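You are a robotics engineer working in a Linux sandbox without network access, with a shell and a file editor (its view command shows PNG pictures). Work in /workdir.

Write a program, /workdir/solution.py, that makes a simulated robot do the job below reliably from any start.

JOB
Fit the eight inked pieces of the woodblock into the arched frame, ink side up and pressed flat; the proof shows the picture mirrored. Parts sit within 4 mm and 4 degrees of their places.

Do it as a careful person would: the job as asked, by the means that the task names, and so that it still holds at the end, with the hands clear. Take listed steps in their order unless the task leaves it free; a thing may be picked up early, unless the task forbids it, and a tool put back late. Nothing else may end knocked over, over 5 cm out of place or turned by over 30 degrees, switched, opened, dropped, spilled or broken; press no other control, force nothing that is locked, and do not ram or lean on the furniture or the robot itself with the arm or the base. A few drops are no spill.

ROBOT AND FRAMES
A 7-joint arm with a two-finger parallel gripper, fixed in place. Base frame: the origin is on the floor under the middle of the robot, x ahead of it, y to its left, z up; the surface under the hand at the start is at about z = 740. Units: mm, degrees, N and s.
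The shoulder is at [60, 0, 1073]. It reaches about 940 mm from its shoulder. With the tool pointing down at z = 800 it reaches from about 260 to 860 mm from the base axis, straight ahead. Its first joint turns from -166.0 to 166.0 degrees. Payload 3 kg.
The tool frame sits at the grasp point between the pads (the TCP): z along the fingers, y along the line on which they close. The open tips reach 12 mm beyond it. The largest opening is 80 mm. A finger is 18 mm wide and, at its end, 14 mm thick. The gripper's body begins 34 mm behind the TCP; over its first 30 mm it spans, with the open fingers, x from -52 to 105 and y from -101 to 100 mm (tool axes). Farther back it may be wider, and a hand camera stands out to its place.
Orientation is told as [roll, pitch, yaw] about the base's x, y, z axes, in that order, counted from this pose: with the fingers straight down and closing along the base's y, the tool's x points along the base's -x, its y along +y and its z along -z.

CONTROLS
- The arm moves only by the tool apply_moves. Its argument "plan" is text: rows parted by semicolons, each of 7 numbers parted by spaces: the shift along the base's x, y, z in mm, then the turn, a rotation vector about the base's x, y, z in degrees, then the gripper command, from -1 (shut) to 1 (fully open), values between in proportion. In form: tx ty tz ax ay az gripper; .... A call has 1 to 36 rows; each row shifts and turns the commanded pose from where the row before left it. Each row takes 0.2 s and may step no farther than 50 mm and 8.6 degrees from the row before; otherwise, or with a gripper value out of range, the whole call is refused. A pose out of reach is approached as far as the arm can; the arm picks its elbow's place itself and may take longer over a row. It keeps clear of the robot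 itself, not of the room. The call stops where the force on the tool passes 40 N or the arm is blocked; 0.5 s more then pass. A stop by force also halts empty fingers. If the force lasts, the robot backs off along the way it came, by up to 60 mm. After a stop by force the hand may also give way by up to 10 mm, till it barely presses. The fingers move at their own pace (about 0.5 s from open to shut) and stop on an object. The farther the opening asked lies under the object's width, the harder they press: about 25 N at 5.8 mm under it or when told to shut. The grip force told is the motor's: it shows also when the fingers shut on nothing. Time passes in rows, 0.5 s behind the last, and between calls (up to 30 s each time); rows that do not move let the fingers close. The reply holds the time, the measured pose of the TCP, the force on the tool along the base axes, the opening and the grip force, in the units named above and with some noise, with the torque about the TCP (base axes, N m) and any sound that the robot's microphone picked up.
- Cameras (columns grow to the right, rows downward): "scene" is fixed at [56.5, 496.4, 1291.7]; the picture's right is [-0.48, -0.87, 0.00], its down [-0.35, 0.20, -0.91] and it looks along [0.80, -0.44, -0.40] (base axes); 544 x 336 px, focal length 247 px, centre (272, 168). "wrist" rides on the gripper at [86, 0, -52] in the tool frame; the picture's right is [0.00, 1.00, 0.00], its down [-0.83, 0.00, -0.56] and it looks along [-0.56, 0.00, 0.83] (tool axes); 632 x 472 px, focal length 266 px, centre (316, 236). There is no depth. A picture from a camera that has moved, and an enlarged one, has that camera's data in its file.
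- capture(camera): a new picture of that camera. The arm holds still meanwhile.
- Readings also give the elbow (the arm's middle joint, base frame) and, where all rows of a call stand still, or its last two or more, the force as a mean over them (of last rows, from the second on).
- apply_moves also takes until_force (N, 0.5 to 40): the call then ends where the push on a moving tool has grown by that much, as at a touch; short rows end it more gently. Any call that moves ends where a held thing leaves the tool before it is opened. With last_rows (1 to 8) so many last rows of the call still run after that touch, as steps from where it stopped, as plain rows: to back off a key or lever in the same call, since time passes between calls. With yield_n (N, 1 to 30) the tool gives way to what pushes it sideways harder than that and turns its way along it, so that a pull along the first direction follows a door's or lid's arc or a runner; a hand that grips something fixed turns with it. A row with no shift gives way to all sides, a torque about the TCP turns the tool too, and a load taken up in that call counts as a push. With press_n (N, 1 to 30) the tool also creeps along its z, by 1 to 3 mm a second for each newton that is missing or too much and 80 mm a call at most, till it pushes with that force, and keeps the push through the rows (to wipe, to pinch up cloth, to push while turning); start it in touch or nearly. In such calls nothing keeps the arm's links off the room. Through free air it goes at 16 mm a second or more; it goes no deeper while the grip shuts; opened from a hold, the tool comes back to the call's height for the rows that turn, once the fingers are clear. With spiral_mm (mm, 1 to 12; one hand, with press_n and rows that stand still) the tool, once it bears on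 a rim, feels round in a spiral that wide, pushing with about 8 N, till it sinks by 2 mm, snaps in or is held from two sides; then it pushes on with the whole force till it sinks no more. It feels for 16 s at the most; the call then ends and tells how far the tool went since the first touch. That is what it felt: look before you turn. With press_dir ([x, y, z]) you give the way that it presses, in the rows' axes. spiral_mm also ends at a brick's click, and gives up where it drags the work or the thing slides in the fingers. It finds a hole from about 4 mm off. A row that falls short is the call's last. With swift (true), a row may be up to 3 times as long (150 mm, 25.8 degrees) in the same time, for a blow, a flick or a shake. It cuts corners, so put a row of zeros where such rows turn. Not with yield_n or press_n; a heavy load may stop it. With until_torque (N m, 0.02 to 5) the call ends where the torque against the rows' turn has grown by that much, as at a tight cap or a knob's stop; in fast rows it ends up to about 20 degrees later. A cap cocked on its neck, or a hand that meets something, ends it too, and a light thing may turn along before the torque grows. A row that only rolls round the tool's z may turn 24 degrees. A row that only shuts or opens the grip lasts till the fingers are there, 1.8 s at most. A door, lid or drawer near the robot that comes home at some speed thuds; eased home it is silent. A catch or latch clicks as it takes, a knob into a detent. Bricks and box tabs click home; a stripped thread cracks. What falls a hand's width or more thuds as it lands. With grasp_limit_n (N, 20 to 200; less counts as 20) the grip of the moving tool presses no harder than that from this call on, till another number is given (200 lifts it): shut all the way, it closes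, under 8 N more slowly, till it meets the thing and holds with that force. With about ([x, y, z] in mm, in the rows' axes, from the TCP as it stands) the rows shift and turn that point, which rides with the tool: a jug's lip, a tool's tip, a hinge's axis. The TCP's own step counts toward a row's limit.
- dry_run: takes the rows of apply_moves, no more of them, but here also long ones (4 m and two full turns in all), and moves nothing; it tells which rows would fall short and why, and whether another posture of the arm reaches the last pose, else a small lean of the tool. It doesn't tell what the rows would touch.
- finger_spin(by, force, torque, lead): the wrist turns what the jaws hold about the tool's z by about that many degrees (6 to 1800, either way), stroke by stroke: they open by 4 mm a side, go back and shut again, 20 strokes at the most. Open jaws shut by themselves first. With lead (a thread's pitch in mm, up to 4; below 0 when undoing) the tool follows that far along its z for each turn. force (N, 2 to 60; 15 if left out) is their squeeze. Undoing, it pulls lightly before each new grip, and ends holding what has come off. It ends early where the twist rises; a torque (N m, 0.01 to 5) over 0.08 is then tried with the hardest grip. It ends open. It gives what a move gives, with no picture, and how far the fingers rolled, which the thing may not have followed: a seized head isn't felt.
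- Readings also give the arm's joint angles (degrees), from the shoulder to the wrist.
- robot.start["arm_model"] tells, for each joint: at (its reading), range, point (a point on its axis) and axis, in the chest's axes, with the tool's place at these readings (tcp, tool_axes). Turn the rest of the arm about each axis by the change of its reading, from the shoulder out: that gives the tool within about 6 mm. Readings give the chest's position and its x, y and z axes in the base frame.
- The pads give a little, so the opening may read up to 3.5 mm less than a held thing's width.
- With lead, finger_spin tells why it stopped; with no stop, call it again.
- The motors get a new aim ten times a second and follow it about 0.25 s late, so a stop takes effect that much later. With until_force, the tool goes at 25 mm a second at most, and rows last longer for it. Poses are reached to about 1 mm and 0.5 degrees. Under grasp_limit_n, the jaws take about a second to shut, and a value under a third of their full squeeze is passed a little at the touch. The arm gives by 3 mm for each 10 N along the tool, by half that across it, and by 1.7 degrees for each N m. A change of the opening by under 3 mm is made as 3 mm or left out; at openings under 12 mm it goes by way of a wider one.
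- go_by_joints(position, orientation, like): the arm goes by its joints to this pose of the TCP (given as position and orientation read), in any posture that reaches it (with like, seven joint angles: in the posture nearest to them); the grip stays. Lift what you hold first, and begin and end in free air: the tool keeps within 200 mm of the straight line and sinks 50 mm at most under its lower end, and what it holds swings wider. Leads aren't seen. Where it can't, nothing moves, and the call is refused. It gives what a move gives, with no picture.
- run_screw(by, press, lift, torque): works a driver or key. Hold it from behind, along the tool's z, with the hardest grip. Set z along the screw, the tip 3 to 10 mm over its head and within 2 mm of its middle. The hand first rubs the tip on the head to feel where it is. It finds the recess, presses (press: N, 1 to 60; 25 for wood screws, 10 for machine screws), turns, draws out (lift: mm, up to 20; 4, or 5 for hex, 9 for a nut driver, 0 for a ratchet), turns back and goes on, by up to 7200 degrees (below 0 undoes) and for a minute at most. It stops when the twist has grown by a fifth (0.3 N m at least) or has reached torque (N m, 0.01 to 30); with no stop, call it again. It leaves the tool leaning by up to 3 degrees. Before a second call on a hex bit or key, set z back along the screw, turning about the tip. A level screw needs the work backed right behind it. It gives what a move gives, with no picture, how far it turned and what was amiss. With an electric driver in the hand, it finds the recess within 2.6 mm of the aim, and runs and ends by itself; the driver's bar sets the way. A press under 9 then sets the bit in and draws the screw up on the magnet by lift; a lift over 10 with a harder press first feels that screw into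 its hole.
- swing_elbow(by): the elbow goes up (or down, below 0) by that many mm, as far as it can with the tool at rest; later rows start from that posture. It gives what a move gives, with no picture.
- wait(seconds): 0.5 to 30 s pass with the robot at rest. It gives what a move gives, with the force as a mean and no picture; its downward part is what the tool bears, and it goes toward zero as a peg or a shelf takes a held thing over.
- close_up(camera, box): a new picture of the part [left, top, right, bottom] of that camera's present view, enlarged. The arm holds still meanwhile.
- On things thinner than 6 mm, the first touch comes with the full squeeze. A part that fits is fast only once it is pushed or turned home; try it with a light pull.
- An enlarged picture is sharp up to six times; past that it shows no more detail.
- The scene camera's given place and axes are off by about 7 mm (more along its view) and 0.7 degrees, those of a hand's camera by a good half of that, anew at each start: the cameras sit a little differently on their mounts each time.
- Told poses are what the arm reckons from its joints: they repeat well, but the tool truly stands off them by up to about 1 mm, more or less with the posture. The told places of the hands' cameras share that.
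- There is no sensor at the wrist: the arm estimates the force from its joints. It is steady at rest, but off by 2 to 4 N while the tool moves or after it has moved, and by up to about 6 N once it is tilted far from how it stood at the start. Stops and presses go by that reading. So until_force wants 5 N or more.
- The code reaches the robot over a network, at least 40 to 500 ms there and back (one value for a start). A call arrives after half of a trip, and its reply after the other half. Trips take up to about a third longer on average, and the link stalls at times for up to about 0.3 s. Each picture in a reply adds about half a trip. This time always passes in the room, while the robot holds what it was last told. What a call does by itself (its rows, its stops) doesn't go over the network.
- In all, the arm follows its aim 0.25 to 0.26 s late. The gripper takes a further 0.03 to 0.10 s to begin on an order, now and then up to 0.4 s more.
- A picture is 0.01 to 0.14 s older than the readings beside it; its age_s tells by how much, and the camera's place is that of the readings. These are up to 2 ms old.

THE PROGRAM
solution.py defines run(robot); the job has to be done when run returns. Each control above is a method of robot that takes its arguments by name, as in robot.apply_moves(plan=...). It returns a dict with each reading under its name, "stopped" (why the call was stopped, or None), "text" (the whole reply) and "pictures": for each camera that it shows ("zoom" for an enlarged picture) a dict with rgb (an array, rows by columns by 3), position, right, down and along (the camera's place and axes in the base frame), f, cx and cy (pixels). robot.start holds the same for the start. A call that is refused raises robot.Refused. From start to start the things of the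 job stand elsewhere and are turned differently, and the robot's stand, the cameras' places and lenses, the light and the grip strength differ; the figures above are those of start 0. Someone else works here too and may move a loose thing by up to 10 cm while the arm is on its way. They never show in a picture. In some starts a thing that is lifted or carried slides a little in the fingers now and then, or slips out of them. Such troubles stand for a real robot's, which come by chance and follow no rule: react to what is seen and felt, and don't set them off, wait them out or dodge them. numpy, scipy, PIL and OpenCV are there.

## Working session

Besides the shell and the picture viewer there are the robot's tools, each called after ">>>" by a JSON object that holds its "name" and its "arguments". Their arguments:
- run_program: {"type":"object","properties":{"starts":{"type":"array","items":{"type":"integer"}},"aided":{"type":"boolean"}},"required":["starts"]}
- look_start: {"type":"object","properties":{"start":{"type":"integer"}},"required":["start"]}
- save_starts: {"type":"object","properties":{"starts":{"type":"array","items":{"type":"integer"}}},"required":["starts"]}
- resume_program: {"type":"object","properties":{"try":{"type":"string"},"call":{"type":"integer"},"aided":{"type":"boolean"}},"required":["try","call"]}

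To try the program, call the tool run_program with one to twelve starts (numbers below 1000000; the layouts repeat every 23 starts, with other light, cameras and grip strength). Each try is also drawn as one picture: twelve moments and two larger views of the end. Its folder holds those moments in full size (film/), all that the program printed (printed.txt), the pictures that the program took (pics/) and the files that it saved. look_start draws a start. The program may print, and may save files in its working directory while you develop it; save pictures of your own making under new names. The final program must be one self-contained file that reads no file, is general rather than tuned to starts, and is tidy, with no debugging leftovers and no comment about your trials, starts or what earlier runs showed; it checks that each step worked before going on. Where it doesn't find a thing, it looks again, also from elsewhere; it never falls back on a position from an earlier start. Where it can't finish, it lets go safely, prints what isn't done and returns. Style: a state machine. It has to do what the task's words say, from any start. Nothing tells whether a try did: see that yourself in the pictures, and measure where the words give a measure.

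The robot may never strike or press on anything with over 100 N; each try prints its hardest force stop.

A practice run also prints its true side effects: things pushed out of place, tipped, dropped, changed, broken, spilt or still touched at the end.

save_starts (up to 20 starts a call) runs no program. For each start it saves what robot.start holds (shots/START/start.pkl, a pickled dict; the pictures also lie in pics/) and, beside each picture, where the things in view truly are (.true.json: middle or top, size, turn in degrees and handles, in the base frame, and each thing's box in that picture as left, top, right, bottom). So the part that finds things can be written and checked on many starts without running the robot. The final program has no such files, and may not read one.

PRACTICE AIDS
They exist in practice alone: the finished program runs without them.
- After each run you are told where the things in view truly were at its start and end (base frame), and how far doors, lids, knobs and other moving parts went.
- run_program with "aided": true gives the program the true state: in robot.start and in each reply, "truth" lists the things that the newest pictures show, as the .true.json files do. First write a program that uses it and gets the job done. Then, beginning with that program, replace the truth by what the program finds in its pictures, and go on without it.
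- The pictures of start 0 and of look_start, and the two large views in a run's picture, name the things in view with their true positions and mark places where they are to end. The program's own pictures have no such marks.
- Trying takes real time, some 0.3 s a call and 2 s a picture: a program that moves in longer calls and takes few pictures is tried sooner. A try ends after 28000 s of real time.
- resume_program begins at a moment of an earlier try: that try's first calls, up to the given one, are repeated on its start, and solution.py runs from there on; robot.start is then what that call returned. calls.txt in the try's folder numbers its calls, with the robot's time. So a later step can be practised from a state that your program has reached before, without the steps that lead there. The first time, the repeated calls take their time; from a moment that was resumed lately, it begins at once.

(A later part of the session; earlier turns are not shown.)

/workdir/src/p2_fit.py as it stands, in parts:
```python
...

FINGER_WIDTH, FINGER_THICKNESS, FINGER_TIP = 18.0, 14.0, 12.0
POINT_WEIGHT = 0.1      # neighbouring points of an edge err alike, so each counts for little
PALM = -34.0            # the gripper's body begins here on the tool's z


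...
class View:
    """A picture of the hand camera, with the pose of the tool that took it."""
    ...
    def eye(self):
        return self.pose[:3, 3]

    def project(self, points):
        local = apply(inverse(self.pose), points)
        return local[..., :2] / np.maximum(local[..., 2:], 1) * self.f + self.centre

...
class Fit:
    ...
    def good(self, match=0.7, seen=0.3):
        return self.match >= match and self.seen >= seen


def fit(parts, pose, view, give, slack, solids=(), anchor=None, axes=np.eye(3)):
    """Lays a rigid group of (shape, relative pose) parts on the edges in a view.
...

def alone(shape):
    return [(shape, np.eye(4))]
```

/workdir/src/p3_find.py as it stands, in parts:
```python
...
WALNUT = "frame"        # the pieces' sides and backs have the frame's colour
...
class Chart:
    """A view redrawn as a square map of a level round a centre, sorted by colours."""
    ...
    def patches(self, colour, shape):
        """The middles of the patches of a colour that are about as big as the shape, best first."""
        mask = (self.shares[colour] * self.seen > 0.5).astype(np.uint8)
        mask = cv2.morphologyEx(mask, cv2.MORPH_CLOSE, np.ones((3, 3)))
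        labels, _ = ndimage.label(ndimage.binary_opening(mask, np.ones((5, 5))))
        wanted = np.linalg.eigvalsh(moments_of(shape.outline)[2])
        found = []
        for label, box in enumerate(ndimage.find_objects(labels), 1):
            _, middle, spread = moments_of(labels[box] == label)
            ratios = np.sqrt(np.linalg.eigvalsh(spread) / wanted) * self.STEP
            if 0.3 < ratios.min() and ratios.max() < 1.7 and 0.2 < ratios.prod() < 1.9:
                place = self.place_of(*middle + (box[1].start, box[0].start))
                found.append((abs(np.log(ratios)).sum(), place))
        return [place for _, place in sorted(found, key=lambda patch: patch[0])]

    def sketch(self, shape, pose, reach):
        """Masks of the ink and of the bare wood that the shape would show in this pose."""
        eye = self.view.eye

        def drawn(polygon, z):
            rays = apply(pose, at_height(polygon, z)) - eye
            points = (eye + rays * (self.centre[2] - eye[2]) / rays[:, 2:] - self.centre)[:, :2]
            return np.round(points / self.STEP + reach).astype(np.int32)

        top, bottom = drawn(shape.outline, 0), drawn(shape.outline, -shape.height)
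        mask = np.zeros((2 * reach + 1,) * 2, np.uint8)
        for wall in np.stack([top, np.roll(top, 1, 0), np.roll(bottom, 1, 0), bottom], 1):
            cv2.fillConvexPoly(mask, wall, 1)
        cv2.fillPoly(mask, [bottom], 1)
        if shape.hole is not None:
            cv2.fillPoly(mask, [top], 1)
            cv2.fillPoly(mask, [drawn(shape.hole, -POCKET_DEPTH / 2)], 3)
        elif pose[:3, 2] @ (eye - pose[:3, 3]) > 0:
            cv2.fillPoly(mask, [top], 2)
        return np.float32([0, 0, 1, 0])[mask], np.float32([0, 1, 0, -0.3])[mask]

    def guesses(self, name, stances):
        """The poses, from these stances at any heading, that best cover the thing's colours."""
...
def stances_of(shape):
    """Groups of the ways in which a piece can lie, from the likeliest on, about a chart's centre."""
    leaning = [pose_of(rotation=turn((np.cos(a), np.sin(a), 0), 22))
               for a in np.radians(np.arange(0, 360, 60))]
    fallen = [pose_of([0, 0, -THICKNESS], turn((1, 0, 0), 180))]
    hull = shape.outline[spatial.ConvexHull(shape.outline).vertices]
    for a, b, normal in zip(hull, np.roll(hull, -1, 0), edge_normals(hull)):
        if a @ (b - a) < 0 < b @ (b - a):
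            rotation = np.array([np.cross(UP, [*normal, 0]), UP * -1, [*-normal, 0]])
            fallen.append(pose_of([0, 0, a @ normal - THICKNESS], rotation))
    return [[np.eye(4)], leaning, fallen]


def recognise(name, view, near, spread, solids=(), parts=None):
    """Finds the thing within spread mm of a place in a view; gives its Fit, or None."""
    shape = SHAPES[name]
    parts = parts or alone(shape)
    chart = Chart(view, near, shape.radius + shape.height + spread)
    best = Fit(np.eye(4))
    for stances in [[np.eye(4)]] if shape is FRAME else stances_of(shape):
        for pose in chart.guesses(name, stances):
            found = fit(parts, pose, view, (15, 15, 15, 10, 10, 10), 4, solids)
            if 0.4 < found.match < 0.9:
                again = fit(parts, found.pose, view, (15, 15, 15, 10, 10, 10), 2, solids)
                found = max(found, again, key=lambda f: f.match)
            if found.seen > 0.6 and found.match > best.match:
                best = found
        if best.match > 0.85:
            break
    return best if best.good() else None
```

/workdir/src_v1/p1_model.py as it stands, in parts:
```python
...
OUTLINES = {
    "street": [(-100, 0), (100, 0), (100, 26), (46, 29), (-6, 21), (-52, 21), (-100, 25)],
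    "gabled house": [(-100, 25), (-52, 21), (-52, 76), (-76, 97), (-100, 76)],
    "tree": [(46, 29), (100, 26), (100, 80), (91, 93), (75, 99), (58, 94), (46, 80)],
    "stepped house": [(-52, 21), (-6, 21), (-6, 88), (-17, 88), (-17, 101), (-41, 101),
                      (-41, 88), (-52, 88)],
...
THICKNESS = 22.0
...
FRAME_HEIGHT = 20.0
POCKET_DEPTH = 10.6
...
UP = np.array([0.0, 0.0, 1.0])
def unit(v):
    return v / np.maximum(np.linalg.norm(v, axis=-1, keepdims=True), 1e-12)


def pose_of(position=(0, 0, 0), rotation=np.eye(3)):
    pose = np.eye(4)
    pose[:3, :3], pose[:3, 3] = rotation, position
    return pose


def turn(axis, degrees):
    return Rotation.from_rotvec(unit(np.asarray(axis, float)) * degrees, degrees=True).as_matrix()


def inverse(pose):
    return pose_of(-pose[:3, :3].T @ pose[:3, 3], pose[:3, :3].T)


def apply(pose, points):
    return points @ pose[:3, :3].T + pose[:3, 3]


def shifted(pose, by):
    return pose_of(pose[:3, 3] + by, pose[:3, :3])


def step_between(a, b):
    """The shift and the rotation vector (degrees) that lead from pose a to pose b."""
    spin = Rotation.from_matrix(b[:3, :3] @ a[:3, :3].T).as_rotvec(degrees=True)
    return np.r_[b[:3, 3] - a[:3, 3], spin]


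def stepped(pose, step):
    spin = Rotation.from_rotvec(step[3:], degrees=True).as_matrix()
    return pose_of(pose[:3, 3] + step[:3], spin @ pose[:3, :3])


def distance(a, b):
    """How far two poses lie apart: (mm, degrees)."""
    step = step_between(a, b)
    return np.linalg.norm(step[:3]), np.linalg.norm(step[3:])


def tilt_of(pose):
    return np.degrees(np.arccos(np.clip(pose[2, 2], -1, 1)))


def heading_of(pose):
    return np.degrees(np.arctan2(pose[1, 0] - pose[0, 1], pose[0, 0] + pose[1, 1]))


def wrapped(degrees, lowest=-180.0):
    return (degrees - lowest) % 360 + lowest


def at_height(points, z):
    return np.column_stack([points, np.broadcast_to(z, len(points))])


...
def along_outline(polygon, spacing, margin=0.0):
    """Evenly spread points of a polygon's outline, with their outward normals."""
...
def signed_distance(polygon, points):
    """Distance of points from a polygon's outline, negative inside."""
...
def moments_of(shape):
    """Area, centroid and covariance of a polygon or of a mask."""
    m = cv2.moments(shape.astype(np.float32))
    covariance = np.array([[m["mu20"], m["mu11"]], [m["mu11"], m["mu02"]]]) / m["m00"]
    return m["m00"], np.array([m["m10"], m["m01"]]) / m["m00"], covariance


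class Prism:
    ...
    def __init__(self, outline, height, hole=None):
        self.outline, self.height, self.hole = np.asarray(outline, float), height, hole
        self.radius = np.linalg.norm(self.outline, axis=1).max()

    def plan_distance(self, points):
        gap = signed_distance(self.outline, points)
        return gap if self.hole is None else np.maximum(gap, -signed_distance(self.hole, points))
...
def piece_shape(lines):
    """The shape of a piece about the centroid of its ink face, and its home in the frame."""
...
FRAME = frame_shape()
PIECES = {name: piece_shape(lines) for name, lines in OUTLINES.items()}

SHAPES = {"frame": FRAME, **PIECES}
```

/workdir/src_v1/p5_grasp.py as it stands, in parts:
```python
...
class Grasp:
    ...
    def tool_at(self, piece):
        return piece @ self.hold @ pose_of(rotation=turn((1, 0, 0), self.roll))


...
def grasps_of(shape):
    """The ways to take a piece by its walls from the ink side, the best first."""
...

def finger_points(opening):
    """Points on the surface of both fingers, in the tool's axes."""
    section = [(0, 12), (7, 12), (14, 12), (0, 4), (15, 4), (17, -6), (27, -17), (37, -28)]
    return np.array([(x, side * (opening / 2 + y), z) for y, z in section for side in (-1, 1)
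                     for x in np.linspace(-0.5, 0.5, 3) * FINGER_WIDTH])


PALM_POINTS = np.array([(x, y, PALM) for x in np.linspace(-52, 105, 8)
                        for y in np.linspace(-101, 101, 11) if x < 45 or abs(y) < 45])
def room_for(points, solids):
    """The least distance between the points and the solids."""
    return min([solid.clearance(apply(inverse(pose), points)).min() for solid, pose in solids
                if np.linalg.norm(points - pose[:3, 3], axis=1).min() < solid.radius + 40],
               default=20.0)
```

```bash
cd /workdir && python - <<'E'
s=open('src/p1_model.py').read()
s=s.replace('''        self.radius = np.linalg.norm(self.outline, axis=1).max()

    def plan_distance''','''        self.radius = np.linalg.norm(self.outline, axis=1).max()
        self.corners = np.vstack([at_height(self.outline, z) for z in (0, -height)])

    def plan_distance''')
s=s.replace('''def wrapped(degrees''','''def levelled(pose, z):
    return pose_of([*pose[:2, 3], z], turn(UP, heading_of(pose)))


def wrapped(degrees''')
s=s.replace('''PIECES = {name: piece_shape(lines) for name, lines in OUTLINES.items()}

SHAPES''','''PIECES = {name: piece_shape(lines) for name, lines in OUTLINES.items()}
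SHAPES''')
open('src/p1_model.py','w').write(s)

s=open('src/p2_fit.py').read()
s=s.replace('''def alone(shape):''','''def best_fit(parts, pose, view, solids=(), give=FREE, **prior):
    """The best of some fits that begin at a pose, or a little nearer to the eye or farther."""
    sight, best = unit(pose[:3, 3] - view.eye), Fit(pose)
    prior.setdefault("anchor", pose)
    for slack, depth in ((2, 0), (4, 0), (4, -7), (4, 7), (7, 0)):
        found = fit(parts, shifted(pose, depth * sight), view, give, slack, solids, **prior)
        best = max(best, found, key=lambda f: f.match)
        if best.match > 0.88:
            break
    return best


def alone(shape):''')
s=s.replace('''FINGER_WIDTH, FINGER_THICKNESS, FINGER_TIP = 18.0, 14.0, 12.0
POINT_WEIGHT = 0.1      # neighbouring points of an edge err alike, so each counts for little
PALM = -34.0            # the gripper's body begins here on the tool's z
''','''FINGER_WIDTH, FINGER_TIP = 18.0, 12.0
PALM = -34.0            # the gripper's body begins here on the tool's z
POINT_WEIGHT = 0.1      # neighbouring points of an edge err alike, so each counts for little

# How far a thing is likely to lie from where it is expected, see fit().
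FREE = (15, 15, 15, 10, 10, 10)
LEVEL = (5, 5, 0.3, 0.1, 0.1, 3)
GRIPPED = (10, 2, 10, 0.5, 10, 3)       # in the tool's axes
''')
open('src/p2_fit.py','w').write(s)

s=open('src/p3_find.py').read()
old=s[s.index('def recognise'):]
new='''def recognise(name, view, near, spread, solids=(), parts=None):
    """Finds the thing within spread mm of a place in a view; gives its pose, or None."""
    shape = SHAPES[name]
    parts = parts or alone(shape)
    chart = Chart(view, near, shape.radius + shape.height + spread)
    best = Fit(np.eye(4))
    for stances in [[np.eye(4)]] if shape is FRAME else stances_of(shape):
        for pose in chart.guesses(name, stances):
            found = fit(parts, pose, view, FREE, 4, solids)
            if 0.35 < found.match < 0.88:
                found = max(found, best_fit(parts, pose, view, solids),
                            best_fit(parts, found.pose, view, solids), key=lambda f: f.match)
            if found.seen > 0.6 and found.match > best.match:
                best = found
        if best.match > 0.85:
            break
    return best.pose if best.good() else None
'''
s=s.replace(old,new)
s=s.replace('''    def sketch(self''','''    def ink_share(self, name, pose):
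        """How much of the ink that a piece would show in this pose is there."""
        ink = self.sketch(PIECES[name], pose, self.middle)[0] * self.seen
        return (ink * self.shares[name]).sum() / max(ink.sum(), 1)

    def sketch(self''')
s=s.replace('''    """Groups of the ways in which a piece can lie, from the likeliest on, about a chart's centre."""''','''    """The ways in which a piece can lie about a chart's centre: flat, leaning, fallen over."""''')
s=s.replace('''        """The middles of the patches of a colour that are about as big as the shape, best first."""''','''        """The middles of a colour's patches that are about as big as the shape, best first."""''')
open('src/p3_find.py','w').write(s)
E
cat > src/p4_arm.py <<'E'
# --------------------------------------------------------------------- the arm

DOWN = np.diag([-1.0, 1.0, -1.0])       # the tool's axes at orientation 0, 0, 0
FULL_OPENING = 80.0
SMALLEST_STEP = np.array([1, 1, 1, 0.5, 0.5, 0.5])
WRIST_RANGE = (-104.0, 192.0)           # of the hand's heading, counted from straight outward
WRIST_BACK, WRIST_OFFSET, WRIST_REACH = 207.0, 88.0, 712.0


class Interrupted(Exception):
    """A move ended early: the hand met something, or lost what it held."""


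def hand_rotation(heading, pitch=0.0):
    return turn(UP, heading) @ turn((0, 1, 0), pitch) @ DOWN


def backed_off(tool, by):
    return shifted(tool, -by * tool[:3, 2])


class Arm:
    """Moves the tool to poses, works the jaws and takes pictures."""

    def __init__(self, robot):
        start, camera = robot.start, robot.start["pictures"]["wrist"]
        self.robot, self.reading, self.jaws = robot, start, FULL_OPENING
        self.shoulder = np.add(start["chest position"], start["arm_model"]["point"][0])
        axes = np.column_stack([camera[axis] for axis in ("right", "down", "along")])
        axes = Rotation.from_matrix(axes).as_matrix()
        self.mount = inverse(self.tool) @ pose_of(camera["position"], axes)

    @property
    def tool(self):
        spin = Rotation.from_euler("xyz", self.reading["orientation"], degrees=True)
        return pose_of(self.reading["position"], spin.as_matrix() @ DOWN)

    @property
    def opening(self):
        return self.reading["gripper_width"]

    def polar(self, place):
        """Distance and bearing of a place from the shoulder, in plan."""
        x, y = place[:2] - self.shoulder[:2]
        return np.hypot(x, y), np.degrees(np.arctan2(y, x))

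    def place_at(self, radius, bearing, z):
        return np.r_[self.shoulder[:2] + turn(UP, bearing)[:2, 0] * radius, z]

    def reaches(self, tool):
        """Whether the wrist can be where this pose needs it, and can turn that far."""
        x, y, z = apply(inverse(tool), self.shoulder)
        stretch = np.hypot(np.hypot(x, y) - WRIST_OFFSET, z + WRIST_BACK)
        twist = wrapped(np.degrees(np.arctan2(y, x)), WRIST_RANGE[0])
        return stretch < WRIST_REACH and twist < WRIST_RANGE[1]

    def send(self, steps, **options):
        """Runs rows of steps; tells why they were stopped, if they were."""
        jaws = 2 * self.jaws / FULL_OPENING - 1
        rows = [" ".join(f"{value:.3f}" for value in (*step, jaws)) for step in steps]
        for first in range(0, len(rows), 36):
            self.reading = self.robot.apply_moves(plan="; ".join(rows[first:first + 36]), **options)
            if self.reading["stopped"]:
                break
        return self.reading["stopped"]

    def follow(self, *poses, pace=40.0, **options):
        """Goes straight from pose to pose, by pace mm a row at most, and comes to rest."""
        steps, path = [], [self.tool, *poses]
        for a, b in zip(path, path[1:]):
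            mm, degrees = distance(a, b)
            count = int(max(mm / pace, degrees / min(pace, 8.4))) + 1
            steps += [step_between(a, b) / count] * count
        stopped = self.send([*steps, np.zeros(6)], **options)
        if stopped:
            raise Interrupted(stopped)

    def rise(self, by, pace=15.0):
        self.follow(shifted(self.tool, by * UP), pace=pace)

    def travel(self, goal, height):
        """Goes round the base, not below a height, turning the hand the way its wrist can."""
        ends = []
        for pose in (self.tool, goal):
            radius, bearing = self.polar(pose[:3, 3])
            upright = pose[:3, :3] @ DOWN
            heading = bearing + wrapped(heading_of(upright) - bearing, np.mean(WRIST_RANGE) - 180)
            lean = Rotation.from_matrix(upright @ turn(UP, -heading)).as_rotvec(degrees=True)
            ends.append(np.r_[radius, bearing, max(pose[2, 3], height), heading, lean])
        change = ends[1] - ends[0]
        change[1] *= np.radians(max(ends[0][0], ends[1][0]))
        count = int(max(np.linalg.norm(change[:3]) / 38, np.linalg.norm(change[3:]) / 8))
        path = [stepped(pose_of(self.place_at(*way[:3]), hand_rotation(way[3])),
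                        np.r_[0, 0, 0, way[4:]]) for way in np.linspace(*ends, count + 2)]
        self.follow(*path, goal)

    def settle(self, goal):
        """Gets as near to a pose as the arm's smallest steps allow."""
        self.follow(goal, pace=15)
        for _ in range(3):
            step = np.round(step_between(self.tool, goal) / SMALLEST_STEP * 0.9) * SMALLEST_STEP
            if not step.any():
                break
            self.follow(stepped(self.tool, step))

    def feel(self, shift, force, pace=1.0):
        """Shifts the tool slowly till it meets a force; gives the length that is left."""
        goal = self.tool[:3, 3] + shift
        count = max(1, round(np.linalg.norm(shift) / pace))
        self.send([np.r_[shift, 0, 0, 0] / count] * count, until_force=force)
        return (goal - self.tool[:3, 3]) @ unit(shift)

    def set_jaws(self, opening):
        self.jaws = float(np.clip(opening, 0, FULL_OPENING))
        self.send([np.zeros(6)] * 3)

    def viewpoint(self, target, away, twist=0.0, pitch=25.0):
        """The tool's pose that aims the camera at a target; it leans outward if it must."""
        for lean in np.arange(pitch, -40, -10):
            rotation = hand_rotation(self.polar(target)[1] + twist, lean)
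            tool = pose_of(target - rotation @ apply(self.mount, away * UP), rotation)
            if twist or self.reaches(tool):
                break
        return tool

    def look(self):
        picture = self.robot.capture(camera="wrist")["pictures"]["wrist"]
        return View(picture, self.tool, self.mount, self.opening)

    def look_closer(self, view, target, radius):
        """Enlarges the part of the present view that lies round a target."""
        height = 2 * radius * view.f / apply(inverse(view.pose), target)[2]
        size = view.size * np.clip(height / view.size[1], 1 / 6, 1)
        corner = np.clip(view.project(target) - size / 2, 0, view.size - size)
        box = [int(edge) for edge in (*corner, *(corner + size))]
        picture = self.robot.close_up(camera="wrist", box=box)["pictures"]["zoom"]
        return View(picture, self.tool, self.mount, self.opening)
E
python - <<'E'
s=open('/workdir/src/p5_grasp.py').read()
s=s.replace('''def finger_points(opening):''','''def face_grasps_of(shape, pose):
    """The ways to take a piece that stands on its side: from above, by its two faces."""
    up = unit(pose[2, :3] * (1, 1, 0))
    along = np.cross(up, UP)
    points = at_height(along_outline(shape.outline, 1)[0], 0)
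    grasps = []
    for offset, side in itertools.product((0, -12, 12), (1, -1)):
        top = (points @ up)[abs(points @ along - offset) < 5].max()
        tips = offset * along + (top - 9) * up - THICKNESS / 2 * UP
        hold = pose_of(tips + FINGER_TIP * up, np.column_stack([side * along, side * UP, -up]))
        grasps.append(Grasp(hold, side * (90 - tilt_of(pose)), THICKNESS, 0.1 * abs(offset)))
    return grasps


def back_grasps_of(grasps):
    """The like of the upright ones among these grasps, for a piece that lies on its ink."""
    over = pose_of([0, 0, 2 * FINGER_TIP + THICKNESS - 18], turn((1, 0, 0), 180))
    return [Grasp(grasp.hold @ over, 0.0, grasp.width, 0.1 * grasp.width) for grasp in grasps
            if grasp.roll == 0 and tilt_of(grasp.hold) > 179 and grasp.hold[2, 3] < 4]


def finger_points(opening):''')
open('/workdir/src/p5_grasp.py','w').write(s)
E
cat > src/p6_job.py <<'E'
# --------------------------------------------------------------------- the job

WORK_LEVEL = 770.0      # about where things are first looked for
APPROACH = 70.0         # the first look before a grasp is taken from this far back,
LAST_LOOK = 18.0        # and the last from this far
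HOVER = THICKNESS + 5   # a piece is lined up this far over its place
TRIES = 20              # how many steps may be begun for one piece
SEARCHES = 8            # how often the frame may be looked for

# Lookouts as (radius, bearing from the frame's, twist of the hand).
LOOKOUTS = [*((600, bearing, 0) for bearing in (-30, 30, 0, -60, 60)),
            *((620, bearing, 150) for bearing in (40, 0, -40)),
            *((500, bearing, 70) for bearing in (-80, -40, 0, 40, 80))]


def miss_of(shape, pose, target):
    """How far a shape's outline lies beside that of a target pose, and how far above or below."""
    corners = at_height(shape.outline, 0)
    off = apply(pose, corners) - apply(target, corners)
    return np.linalg.norm(off[:, :2], axis=1).max(), abs(off[:, 2]).max()


def heights_of(shape, pose):
    return apply(pose, shape.corners)[:, 2]


def hand_eye(sightings, frame):
    """The camera's mount and the frame's level pose that make (view, fit) pairs agree.

    The frame keeps its height. Gives both, and the mean disagreement that is left.
    """
    corners, mount = at_height(FRAME.outline, 0), sightings[0][0].mount
    seen = [apply(inverse(view.pose) @ found.pose, corners) for view, found in sightings]

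    def poses(x):
        return mount @ stepped(np.eye(4), x[:6]), stepped(frame, np.r_[x[6:8], 0, 0, 0, x[8]])

    def misses(x):
        camera, place = poses(x)
        return np.ravel([apply(view.tool @ camera, points) - apply(place, corners)
                         for (view, _), points in zip(sightings, seen)])

    solution = optimize.least_squares(misses, np.zeros(9), loss="soft_l1", f_scale=0.4)
    return *poses(solution.x), abs(solution.fun).mean()


def press_points(shape):
    """Where to press a piece: its middle and, if it is long, near both ends."""
    spread, axes = np.linalg.eigh(moments_of(shape.outline)[2])
    grid = np.mgrid[-100:100:2, -50:50:2].reshape(2, -1).T
    grid = grid[signed_distance(shape.outline, grid) < -8]
    aims = np.outer([0, -1.2, 1.2] if shape.radius > 55 else [0], np.sqrt(spread[1]) * axes[:, 1])
    return at_height([grid[np.linalg.norm(grid - aim, axis=1).argmin()] for aim in aims], 0)


class Scene:
    """What is known of the frame and the pieces."""

    def __init__(self, frame):
        self.frame = frame
        self.loose = {}         # the poses of the pieces that lie about
        self.placed = {}        # the poses of those at their places, in the frame's axes
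        self.pressed = set()    # the placed ones that have been felt to lie flat

    @property
    def rim(self):
        return self.frame[2, 3]

    def home(self, name):
        return self.frame @ PIECES[name].home

    def pose(self, name):
        return self.frame @ self.placed[name] if name in self.placed else self.loose[name]

    def offset(self, name):
        return miss_of(PIECES[name], self.pose(name), self.home(name))[0]

    def missing(self):
        return [name for name in PIECES if name not in self.loose and name not in self.placed]

    def seated(self, name):
        """Whether a piece is in; while others are to come, it must leave them their room."""
        return name in self.pressed and self.offset(name) < (3 if len(self.placed) == 8 else 2)

    def in_the_way(self, name):
        if name not in self.loose:
            return name in self.placed
        corners = apply(inverse(self.frame) @ self.loose[name], PIECES[name].corners)
        return signed_distance(FRAME.hole, corners[:, :2]).min() < 5

    def forget(self, name):
        self.loose.pop(name, None)
        self.placed.pop(name, None)
        self.pressed.discard(name)

    def note(self, name, pose):
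        """Takes a piece's pose as that of a placed or of a loose one."""
        self.forget(name)
        beside, above = miss_of(PIECES[name], pose, self.home(name))
        if beside < 4 and above < 14 or beside < 10 and above < 3:
            self.placed[name] = inverse(self.frame) @ pose
        else:
            self.loose[name] = pose

    def block(self):
        """The frame and the pieces pressed into it, as a rigid group."""
        return alone(FRAME) + [(PIECES[name], pose) for name, pose in self.placed.items()
                               if name in self.pressed]

    def solids(self, but=()):
        return [(FRAME, self.frame)] + [(PIECES[name], self.pose(name))
                                        for name in (*self.placed, *self.loose) if name not in but]

    def refit_block(self, view, held=()):
        """Brings the frame's pose up to date from a view; tells whether the view shows it."""
        others = [*self.solids(but=self.pressed)[1:], *held]
        found = fit(self.block(), self.frame, view, LEVEL, 3, others)
        if found.good(0.55, 0.1):
            self.frame = levelled(found.pose, self.rim)
        return found.good(0.55, 0.1)

    def refind(self, name, view):
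        """A piece's pose in a view, where it was last seen or near there; None if it is gone."""
        before, others = self.pose(name), self.solids(but=[name])
        found = best_fit(alone(PIECES[name]), before, view, others)
        if found.good(0.8):
            return found.pose
        pose = recognise(name, view, before[:3, 3], 40, others)
        return found.pose if pose is None and found.good() else pose

    def remeasure(self, name, view):
        """Brings a placed piece up to date from a view of the block."""
        home, others = self.home(name), self.solids(but=[name])
        flat = best_fit(alone(PIECES[name]), levelled(self.pose(name), home[2, 3]), view, others,
                        LEVEL)
        chart = Chart(view, home[:3, 3], PIECES[name].radius + 40)
        if flat.good(0.65) and chart.ink_share(name, flat.pose) > 0.2:
            self.placed[name] = inverse(self.frame) @ levelled(flat.pose, home[2, 3])
            return
        pose = self.refind(name, view)
        self.forget(name)
        if pose is not None and chart.ink_share(name, pose) > 0.2:
            self.note(name, pose)


class Job:
    """The state machine. Each state is a method that returns the next one, or None to end."""

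    def __init__(self, robot):
        self.arm = Arm(robot)
        self.scene = Scene(pose_of(self.arm.place_at(560, 0, WORK_LEVEL)))
        self.grasps = {name: grasps_of(shape) for name, shape in PIECES.items()}
        self.tries = dict.fromkeys(PIECES, 0)
        self.presses = dict.fromkeys(PIECES, 0)
        self.calibrated = self.checked = False
        self.searches = self.looks = self.jams = 0
        self.name = self.grasp = None
        self.held = None        # the pose of the piece in the fingers, in the tool's axes
        self.origin = None      # the pose in which that piece lay
        self.hint = None        # where to begin looking for missing pieces

    def run(self):
        state = self.find_frame
        for _ in range(1000):
            try:
                state = state()
            except Interrupted as reason:
                print(f"A move ended early: {reason}")
                state = self.recover
            if state is None:
                break
        self.finish()

    @property
    def shape(self):
        return PIECES[self.name]

    @property
    def home(self):
        return self.scene.home(self.name)

    def held_solids(self):
        return [] if self.held is None else [(self.shape, self.arm.tool @ self.held)]

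    # ---- moves that several states use

    def travel(self, goal):
        """Takes the tool to a pose, over everything that is known and no higher than that."""
        top = max(self.scene.rim + 15, *(heights_of(*solid).max() for solid in self.scene.solids()))
        hang = FINGER_TIP + 10
        if self.held is not None:
            hang = max(tool[2, 3] - heights_of(self.shape, tool @ self.held).min()
                       for tool in (self.arm.tool, goal))
        self.arm.travel(goal, top + 12 + hang)

    def touch(self, place, force, margin=5.0):
        """Sets the shut fingers down on a place; gives the height at which they bear, or None."""
        arm = self.arm
        over = pose_of(place + (FINGER_TIP + margin) * UP, hand_rotation(arm.polar(place)[1]))
        arm.jaws = 0.0
        self.travel(over)
        depth = 2 * margin + max(0.0, place[2] - self.scene.rim)
        left = arm.feel(-depth * UP, force, pace=max(1.0, margin / 10))
        return arm.tool[2, 3] - FINGER_TIP if left > 1 else None

    def lookouts(self, first):
        """Goes from lookout to lookout, the first over a place; yields a chart from each."""
        arm, middle = self.arm, self.arm.polar(self.scene.frame[:3, 3])[1]
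        radius, bearing = arm.polar(first)
        for radius, offset, twist in [(min(radius, 640), bearing - middle, 0), *LOOKOUTS]:
            place = arm.place_at(radius, np.clip(middle + offset, -120, 120), self.scene.rim - 4)
            self.travel(arm.viewpoint(place, 400 if self.held is None else 300, twist, 20))
            yield Chart(arm.look(), place, 520)

    # ---- states: finding the frame and the pieces

    def find_frame(self):
        scene = self.scene
        self.searches += 1
        for chart in self.lookouts(scene.frame[:3, 3]) if self.searches <= SEARCHES else ():
            for guess in chart.guesses("frame", [np.eye(4)])[:1]:
                pose = recognise("frame", chart.view, guess[:3, 3], 20, self.held_solids(),
                                 scene.block())
                if pose is None or tilt_of(pose) > 6:
                    continue
                scene.frame = levelled(pose, scene.rim if self.calibrated else pose[2, 3])
                if not self.calibrated:
                    return self.feel_floor
                return self.check if self.held is None else self.carry
        print("The frame was not found.")
        return None

    def feel_floor(self):
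        """Learns the frame's height by touch."""
        frame = self.scene.frame
        floor = self.touch(frame[:3, 3] - POCKET_DEPTH * UP, force=7, margin=30)
        self.arm.rise(40)
        self.arm.jaws = FULL_OPENING
        if floor is None:
            return self.find_frame
        self.scene.frame = levelled(frame, floor + POCKET_DEPTH)
        return self.calibrate

    def calibrate(self):
        """Learns how the camera sits on the hand, from views all round the frame."""
        frame, mount, error, views = self.scene.frame, self.arm.mount, np.inf, []
        for twist, pitch in ((0, 34), (-75, 0), (90, 0), (170, 0)):
            self.travel(self.arm.viewpoint(frame[:3, 3], 230, twist, pitch))
            views.append(self.arm.look())
        for slack in (12, 5, 2):
            fits = [fit(alone(FRAME), frame, view, FREE, slack) for view in views]
            sightings = [(view, found) for view, found in zip(views, fits) if found.good()]
            if len(sightings) >= 3:
                mount, frame, error = hand_eye(sightings, frame)
                for view in views:
                    view.mount = mount
        if error > 0.6:
            return self.find_frame
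        self.scene.frame, self.arm.mount, self.calibrated = frame, mount, True
        return self.find_pieces

    def find_pieces(self):
        scene, hint, self.hint = self.scene, self.hint, None
        self.arm.jaws = FULL_OPENING
        for count, chart in enumerate(self.lookouts(scene.frame[:3, 3] if hint is None else hint)):
            for name in scene.missing():
                self.spot(name, chart, thorough=count > 2)
            if not scene.missing():
                break
        for name in scene.missing():
            self.tries[name] += TRIES // 2
        return self.check if scene.placed else self.choose

    def spot(self, name, chart, thorough):
        """Looks closer at the patches of a chart that may be a piece, till one of them is."""
        shape, known = PIECES[name], self.scene.solids()
        inked = chart.patches(name, shape)
        bare = [place for place in (chart.patches(WALNUT, shape) if thorough else ())
                if room_for(place[None], known) > 15]
        for places in (inked, bare):
            for place in [place for place in places if 230 < self.arm.polar(place)[0] < 940][:3]:
                view = self.arm.look_closer(chart.view, place, shape.radius + 35)
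                pose = recognise(name, view, place, 25, known)
                if pose is not None and -35 < pose[2, 3] - self.scene.rim < 60:
                    self.scene.note(name, pose)
                    return

    def lose_sight(self, place):
        """Goes on to look for all loose pieces anew, first at a place."""
        self.scene.loose.clear()
        self.hint = place
        return self.find_pieces

    def choose(self):
        """Picks the next step: first to finish what lies in the frame, then to fetch more."""
        scene = self.scene
        undone = [name for name in PIECES if not scene.seated(name) and self.tries[name] < TRIES]
        if not undone:
            return None if self.checked else self.check
        self.name = min(undone, key=lambda name: (self.tries[name] // 8, name not in scene.placed,
                                                  not scene.in_the_way(name)))
        self.tries[self.name] += 1
        self.grasp, self.looks, self.jams, self.checked = None, 0, 0, False
        if self.name in scene.placed:
            return self.nudge if self.name in scene.pressed else self.press
        return self.approach if self.name in scene.loose else self.find_pieces

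    # ---- choosing a grasp

    def drop_of(self, tool, opening):
        """How far over this pose the tool must stay for the fingers to clear the block."""
        points, drop = apply(tool, finger_points(opening)), 0.0
        for solid, pose in self.scene.solids(but=[self.name, *self.scene.loose]):
            local = apply(inverse(pose), points)
            over = solid.plan_distance(local[:, :2]) < 1.5
            drop = max(drop, (0.8 - local[over, 2]).max(initial=0))
        return drop

    def placing_cost(self, hold, width):
        """What speaks against putting the piece in with this hold; infinite if it can't be."""
        tool = self.home @ hold
        headroom = apply(tool, PALM_POINTS)[:, 2].min() - self.home[2, 3]
        if not self.arm.reaches(shifted(tool, HOVER * UP)) or headroom < 8:
            return np.inf
        return 0.1 * max(0, 25 - headroom) + 0.15 * self.drop_of(tool, width + 8)

    def taking_cost(self, grasp, piece):
        """What speaks against taking the piece like this; infinite if it can't be."""
        tool = grasp.tool_at(piece)
        if not (self.arm.reaches(tool) and self.arm.reaches(backed_off(tool, APPROACH))):
            return np.inf
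        fingers, palm = apply(tool, finger_points(grasp.opening)), apply(tool, PALM_POINTS)
        board = self.scene.rim - FRAME_HEIGHT
        ground = min(board, heights_of(self.shape, piece).min())
        headroom = palm[:, 2].min() - board
        if fingers[:, 2].min() < ground + 2 or headroom < 8:
            return np.inf
        solids = [*self.scene.solids(but=[self.name]), (self.shape, piece)]
        room = min(room_for(fingers, solids), room_for(palm, solids) - 4)
        if room < 1.5:
            return np.inf
        return 0.7 * max(0, 5 - room) + 0.1 * max(0, 25 - headroom)

    def plan_grasp(self, piece):
        """The best grasp for the piece in a pose, or None; the last one is kept if it will do."""
        grasps, upright = self.grasps[self.name], tilt_of(piece) < FALLEN
        if not upright:
            on_side = tilt_of(piece) < 180 - FALLEN
            grasps = face_grasps_of(self.shape, piece) if on_side else back_grasps_of(grasps)

        def cost_of(grasp):
            cost = grasp.cost + self.taking_cost(grasp, piece)
            if upright and cost < np.inf:
                cost += self.placing_cost(grasp.hold, grasp.width)
            return cost

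        best, least = None, np.inf
        if self.grasp is not None and cost_of(self.grasp) < np.inf:
            best, least = self.grasp, cost_of(self.grasp) - 2
        for grasp in sorted(grasps, key=lambda grasp: grasp.cost):
            if grasp.cost >= least:
                break
            cost = cost_of(grasp)
            if cost < least:
                best, least = grasp, cost
        return best

    # ---- states: picking up

    def approach(self):
        """Goes over the piece and looks how it lies."""
        arm, before = self.arm, self.scene.loose[self.name]
        grasp = self.grasp = self.plan_grasp(before)
        arm.jaws = FULL_OPENING
        self.travel(arm.viewpoint(before[:3, 3], 190) if grasp is None
                    else backed_off(grasp.tool_at(before), APPROACH))
        pose = self.scene.refind(self.name, arm.look())
        if pose is None:
            return self.lose_sight(before[:3, 3])
        self.scene.loose[self.name] = pose
        self.looks += 1
        if self.plan_grasp(pose) is not grasp or distance(before, pose)[0] > 20:
            return self.approach if self.looks < 5 else self.choose
        return self.drag if grasp is None else self.close_in

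    def close_in(self):
        """Brings the open fingers just over the piece, and looks whether it is still there."""
        arm, before = self.arm, self.scene.loose[self.name]
        arm.jaws = self.grasp.opening
        arm.settle(backed_off(self.grasp.tool_at(before), LAST_LOOK))
        others = self.scene.solids(but=[self.name])
        found = best_fit(alone(self.shape), before, arm.look(), others, (5, 5, 2, 2, 2, 5))
        if found.good(0.6, 0.15) and miss_of(self.shape, found.pose, before)[0] < 3:
            return self.take
        arm.follow(backed_off(arm.tool, APPROACH - LAST_LOOK))
        return self.approach if self.looks < 5 else self.choose

    def take(self):
        arm, grasp = self.arm, self.grasp
        self.origin = self.scene.loose.pop(self.name)
        if arm.feel(LAST_LOOK * arm.tool[:3, 2], force=8, pace=2) < 3.5:
            arm.set_jaws(0)
            if abs(arm.opening + 1 - grasp.width) < 4:
                self.held = inverse(grasp.hold)
                self.presses[self.name] = 0
                arm.rise(30)
                return self.carry if tilt_of(self.origin) < FALLEN else self.set_aside
            arm.set_jaws(grasp.opening)
        grasp.cost += 2
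        arm.follow(backed_off(arm.tool, APPROACH))
        return self.lose_sight(self.origin[:3, 3])

    # ---- states: putting in

    def refit_held(self, view):
        """Measures how the piece lies in the fingers; tells whether it can be put in like that."""
        found = best_fit(alone(self.shape), view.tool @ self.held, view, give=GRIPPED,
                         anchor=view.tool @ inverse(self.grasp.hold), axes=view.tool[:3, :3])
        if found.good():
            self.held = inverse(view.tool) @ found.pose
        return found.good() and self.placing_cost(inverse(self.held), self.arm.opening) < np.inf

    def tool_for(self, height):
        """The tool's pose that holds the piece so far over its place."""
        return shifted(self.home, height * UP) @ inverse(self.held)

    def carry(self):
        if not self.refit_held(self.arm.look()):
            return self.put_back
        self.travel(self.tool_for(HOVER + 10))
        self.looks = 0
        return self.align

    def align(self):
        """Measures piece and block in one picture, and closes the gap between them."""
        view = self.arm.look()
        self.looks += 1
        if not self.refit_held(view) or self.looks > 8:
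            return self.put_back
        if not self.scene.refit_block(view, self.held_solids()):
            return self.find_frame
        beside, above = miss_of(self.shape, view.tool @ self.held, shifted(self.home, HOVER * UP))
        if above < 2 and beside < 0.5 + 0.2 * self.looks:
            return self.lower
        self.arm.settle(self.tool_for(HOVER))
        return self.align

    def lower(self):
        """Lets the piece down as far as the fingers have room; if it catches, tries anew."""
        arm, seat = self.arm, self.tool_for(0)
        level = seat[2, 3] + self.drop_of(seat, arm.opening + 9)
        for force in (7, 14):
            if arm.feel((level - arm.tool[2, 3]) * UP, force) < 2.5:
                return self.let_go
        self.jams += 1
        self.looks = 0
        arm.rise(seat[2, 3] + HOVER - arm.tool[2, 3], pace=8)
        return self.align if self.jams < 3 else self.put_back

    def let_go(self):
        arm = self.arm
        arm.set_jaws(arm.opening + 9)
        self.held = None
        self.scene.note(self.name, self.home)
        arm.rise(25, pace=10)
        return self.check

    def check(self):
        """Looks at the whole block and measures the pieces that have been put in."""
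        arm, scene = self.arm, self.scene
        arm.jaws = FULL_OPENING
        self.travel(arm.viewpoint(scene.frame[:3, 3], 190))
        view = arm.look()
        if not scene.refit_block(view):
            return self.find_frame
        for name in reversed(list(scene.placed)):
            scene.remeasure(name, view)
        self.checked = True
        return self.choose

    def press(self):
        """Presses the piece down and feels whether it lies flat; if it won't, it is taken out."""
        scene, pose, top = self.scene, self.scene.pose(self.name), self.home[2, 3]
        self.presses[self.name] += 1
        flat = True
        for place in sorted(apply(pose, press_points(self.shape)), key=lambda place: -place[2]):
            height = self.touch(place, force=10 + 5 * self.presses[self.name])
            self.arm.rise(12)
            flat &= height is not None and abs(height - top) < 1.3
        if flat:
            scene.placed[self.name] = inverse(scene.frame) @ levelled(pose, top)
            scene.pressed.add(self.name)
            self.presses[self.name] = 0
            return self.choose if scene.seated(self.name) else self.check
        if self.presses[self.name] < 3:
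            return self.check
        scene.forget(self.name)
        scene.loose[self.name] = pose
        return self.choose

    # ---- states: pieces that lie badly

    def slide(self, pose, goal):
        """Bears on the piece with the shut fingers and draws it along from a pose to another."""
        arm, middle = self.arm, press_points(self.shape)[0]
        if self.touch(apply(pose, middle), force=7, margin=8) is not None:
            move = levelled(goal, 0) @ inverse(levelled(pose, 0))
            arm.follow(move @ arm.tool, pace=3, press_n=7)
        arm.rise(20)

    def nudge(self):
        """Slides a piece that lies a little beside its place into it."""
        self.slide(self.scene.pose(self.name), self.home)
        return self.check

    def free_move(self, piece, landing, way):
        """The level move after which a piece's landing pose is free and can be taken, or None.

        Of several, it is the shortest and the most nearly along a way.
        """
        others, moves = self.scene.solids(but=[self.name]), []
        outline = at_height(along_outline(self.shape.outline, 6)[0], 2 - THICKNESS)
        for length, veer, spin in itertools.product((30, 60, 90), range(-135, 181, 45),
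                                                    (0, -45, 45)):
            step = np.r_[length * turn(UP, veer) @ way, spin * UP]
            move = stepped(piece, step) @ inverse(piece)
            room = room_for(apply(move @ landing, outline), others)
            if room > 4 and 350 < self.arm.polar((move @ landing)[:3, 3])[0] < 800:
                moves.append((length + 0.5 * abs(veer) + 0.3 * abs(spin) - 2 * min(room, 20), move))
        for _, move in sorted(moves, key=lambda entry: entry[0])[:12]:
            if self.plan_grasp(move @ landing) is not None:
                return move
        return None

    def drag(self):
        """Slides a piece that the fingers can't take to where they can."""
        piece = self.scene.loose[self.name]
        foot = min(heights_of(self.shape, piece).min(), self.scene.rim - POCKET_DEPTH)
        way = piece[:3, 2] if tilt_of(piece) > 10 else self.arm.shoulder - piece[:3, 3]
        move = self.free_move(piece, levelled(piece, foot + THICKNESS), unit(way * (1, 1, 0)))
        if move is None or tilt_of(piece) > FALLEN:
            self.tries[self.name] += 7
            return self.choose
        self.slide(piece, move @ piece)
        return self.lose_sight((move @ piece)[:3, 3])

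    def set_down(self, pose):
        """Sets the held piece down about in a pose, by feel, and opens the fingers."""
        arm = self.arm
        self.travel(shifted(pose, 18 * UP) @ inverse(self.held))
        foot = heights_of(self.shape, arm.tool @ self.held).min()
        arm.feel((self.scene.rim - FRAME_HEIGHT - 18 - foot) * UP, force=6, pace=2)
        pose, self.held = arm.tool @ self.held, None
        arm.set_jaws(arm.opening + 14)
        return pose

    def put_back(self):
        """Returns the held piece to where it lay, to take it afresh."""
        self.grasp.cost += 2
        pose = self.set_down(self.origin)
        self.arm.rise(40)
        return self.lose_sight(pose[:3, 3])

    def set_aside(self):
        """Sets a fallen piece down in the open, and pushes it over to turn its ink upward."""
        arm, piece = self.arm, self.arm.tool @ self.held
        self.grasp = None
        way = unit(arm.tool[:3, 1] * (1, 1, 0))
        way *= -1 if way @ piece[:3, 2] > 0 else 1
        piece = shifted(piece, (heights_of(self.shape, self.origin).min()
                                - heights_of(self.shape, piece).min()) * UP)
        landing = rolled(self.shape, piece, way, 90) @ piece
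        move = self.free_move(piece, landing, -way)
        if move is not None:
            piece, way = move @ piece, move[:3, :3] @ way
        piece = self.set_down(piece)
        contact = arm.tool[:3, 3] - way * self.shape_width + (3 - FINGER_TIP) * UP
        return self.lose_sight(piece[:3, 3])

    # ---- states: trouble and the end

    def recover(self):
        """Goes on after a move that ended early."""
        arm = self.arm
        if self.held is not None and arm.opening > self.grasp.width - 8:
            self.jams += 1
            if self.jams < 4:
                return self.put_back
        self.held = None
        arm.set_jaws(FULL_OPENING)
        arm.rise(50)
        return self.lose_sight(arm.tool[:3, 3]) if self.calibrated else self.find_frame

    def finish(self):
        """Lets go, takes the hand away and tells how the job stands."""
        try:
            if self.held is not None:
                self.set_down(self.origin)
            self.arm.set_jaws(FULL_OPENING)
            self.arm.rise(max(0.0, self.scene.rim + 180 - self.arm.tool[2, 3]), pace=30)
        except Interrupted as reason:
            print(f"The hand could not be taken away: {reason}")
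        undone = [name for name in PIECES if not self.scene.seated(name)]
        print("Not seated: " + ", ".join(undone) if undone else "All eight pieces are seated.")


def run(robot):
    Job(robot).run()
E
```

```text
(no output)
```

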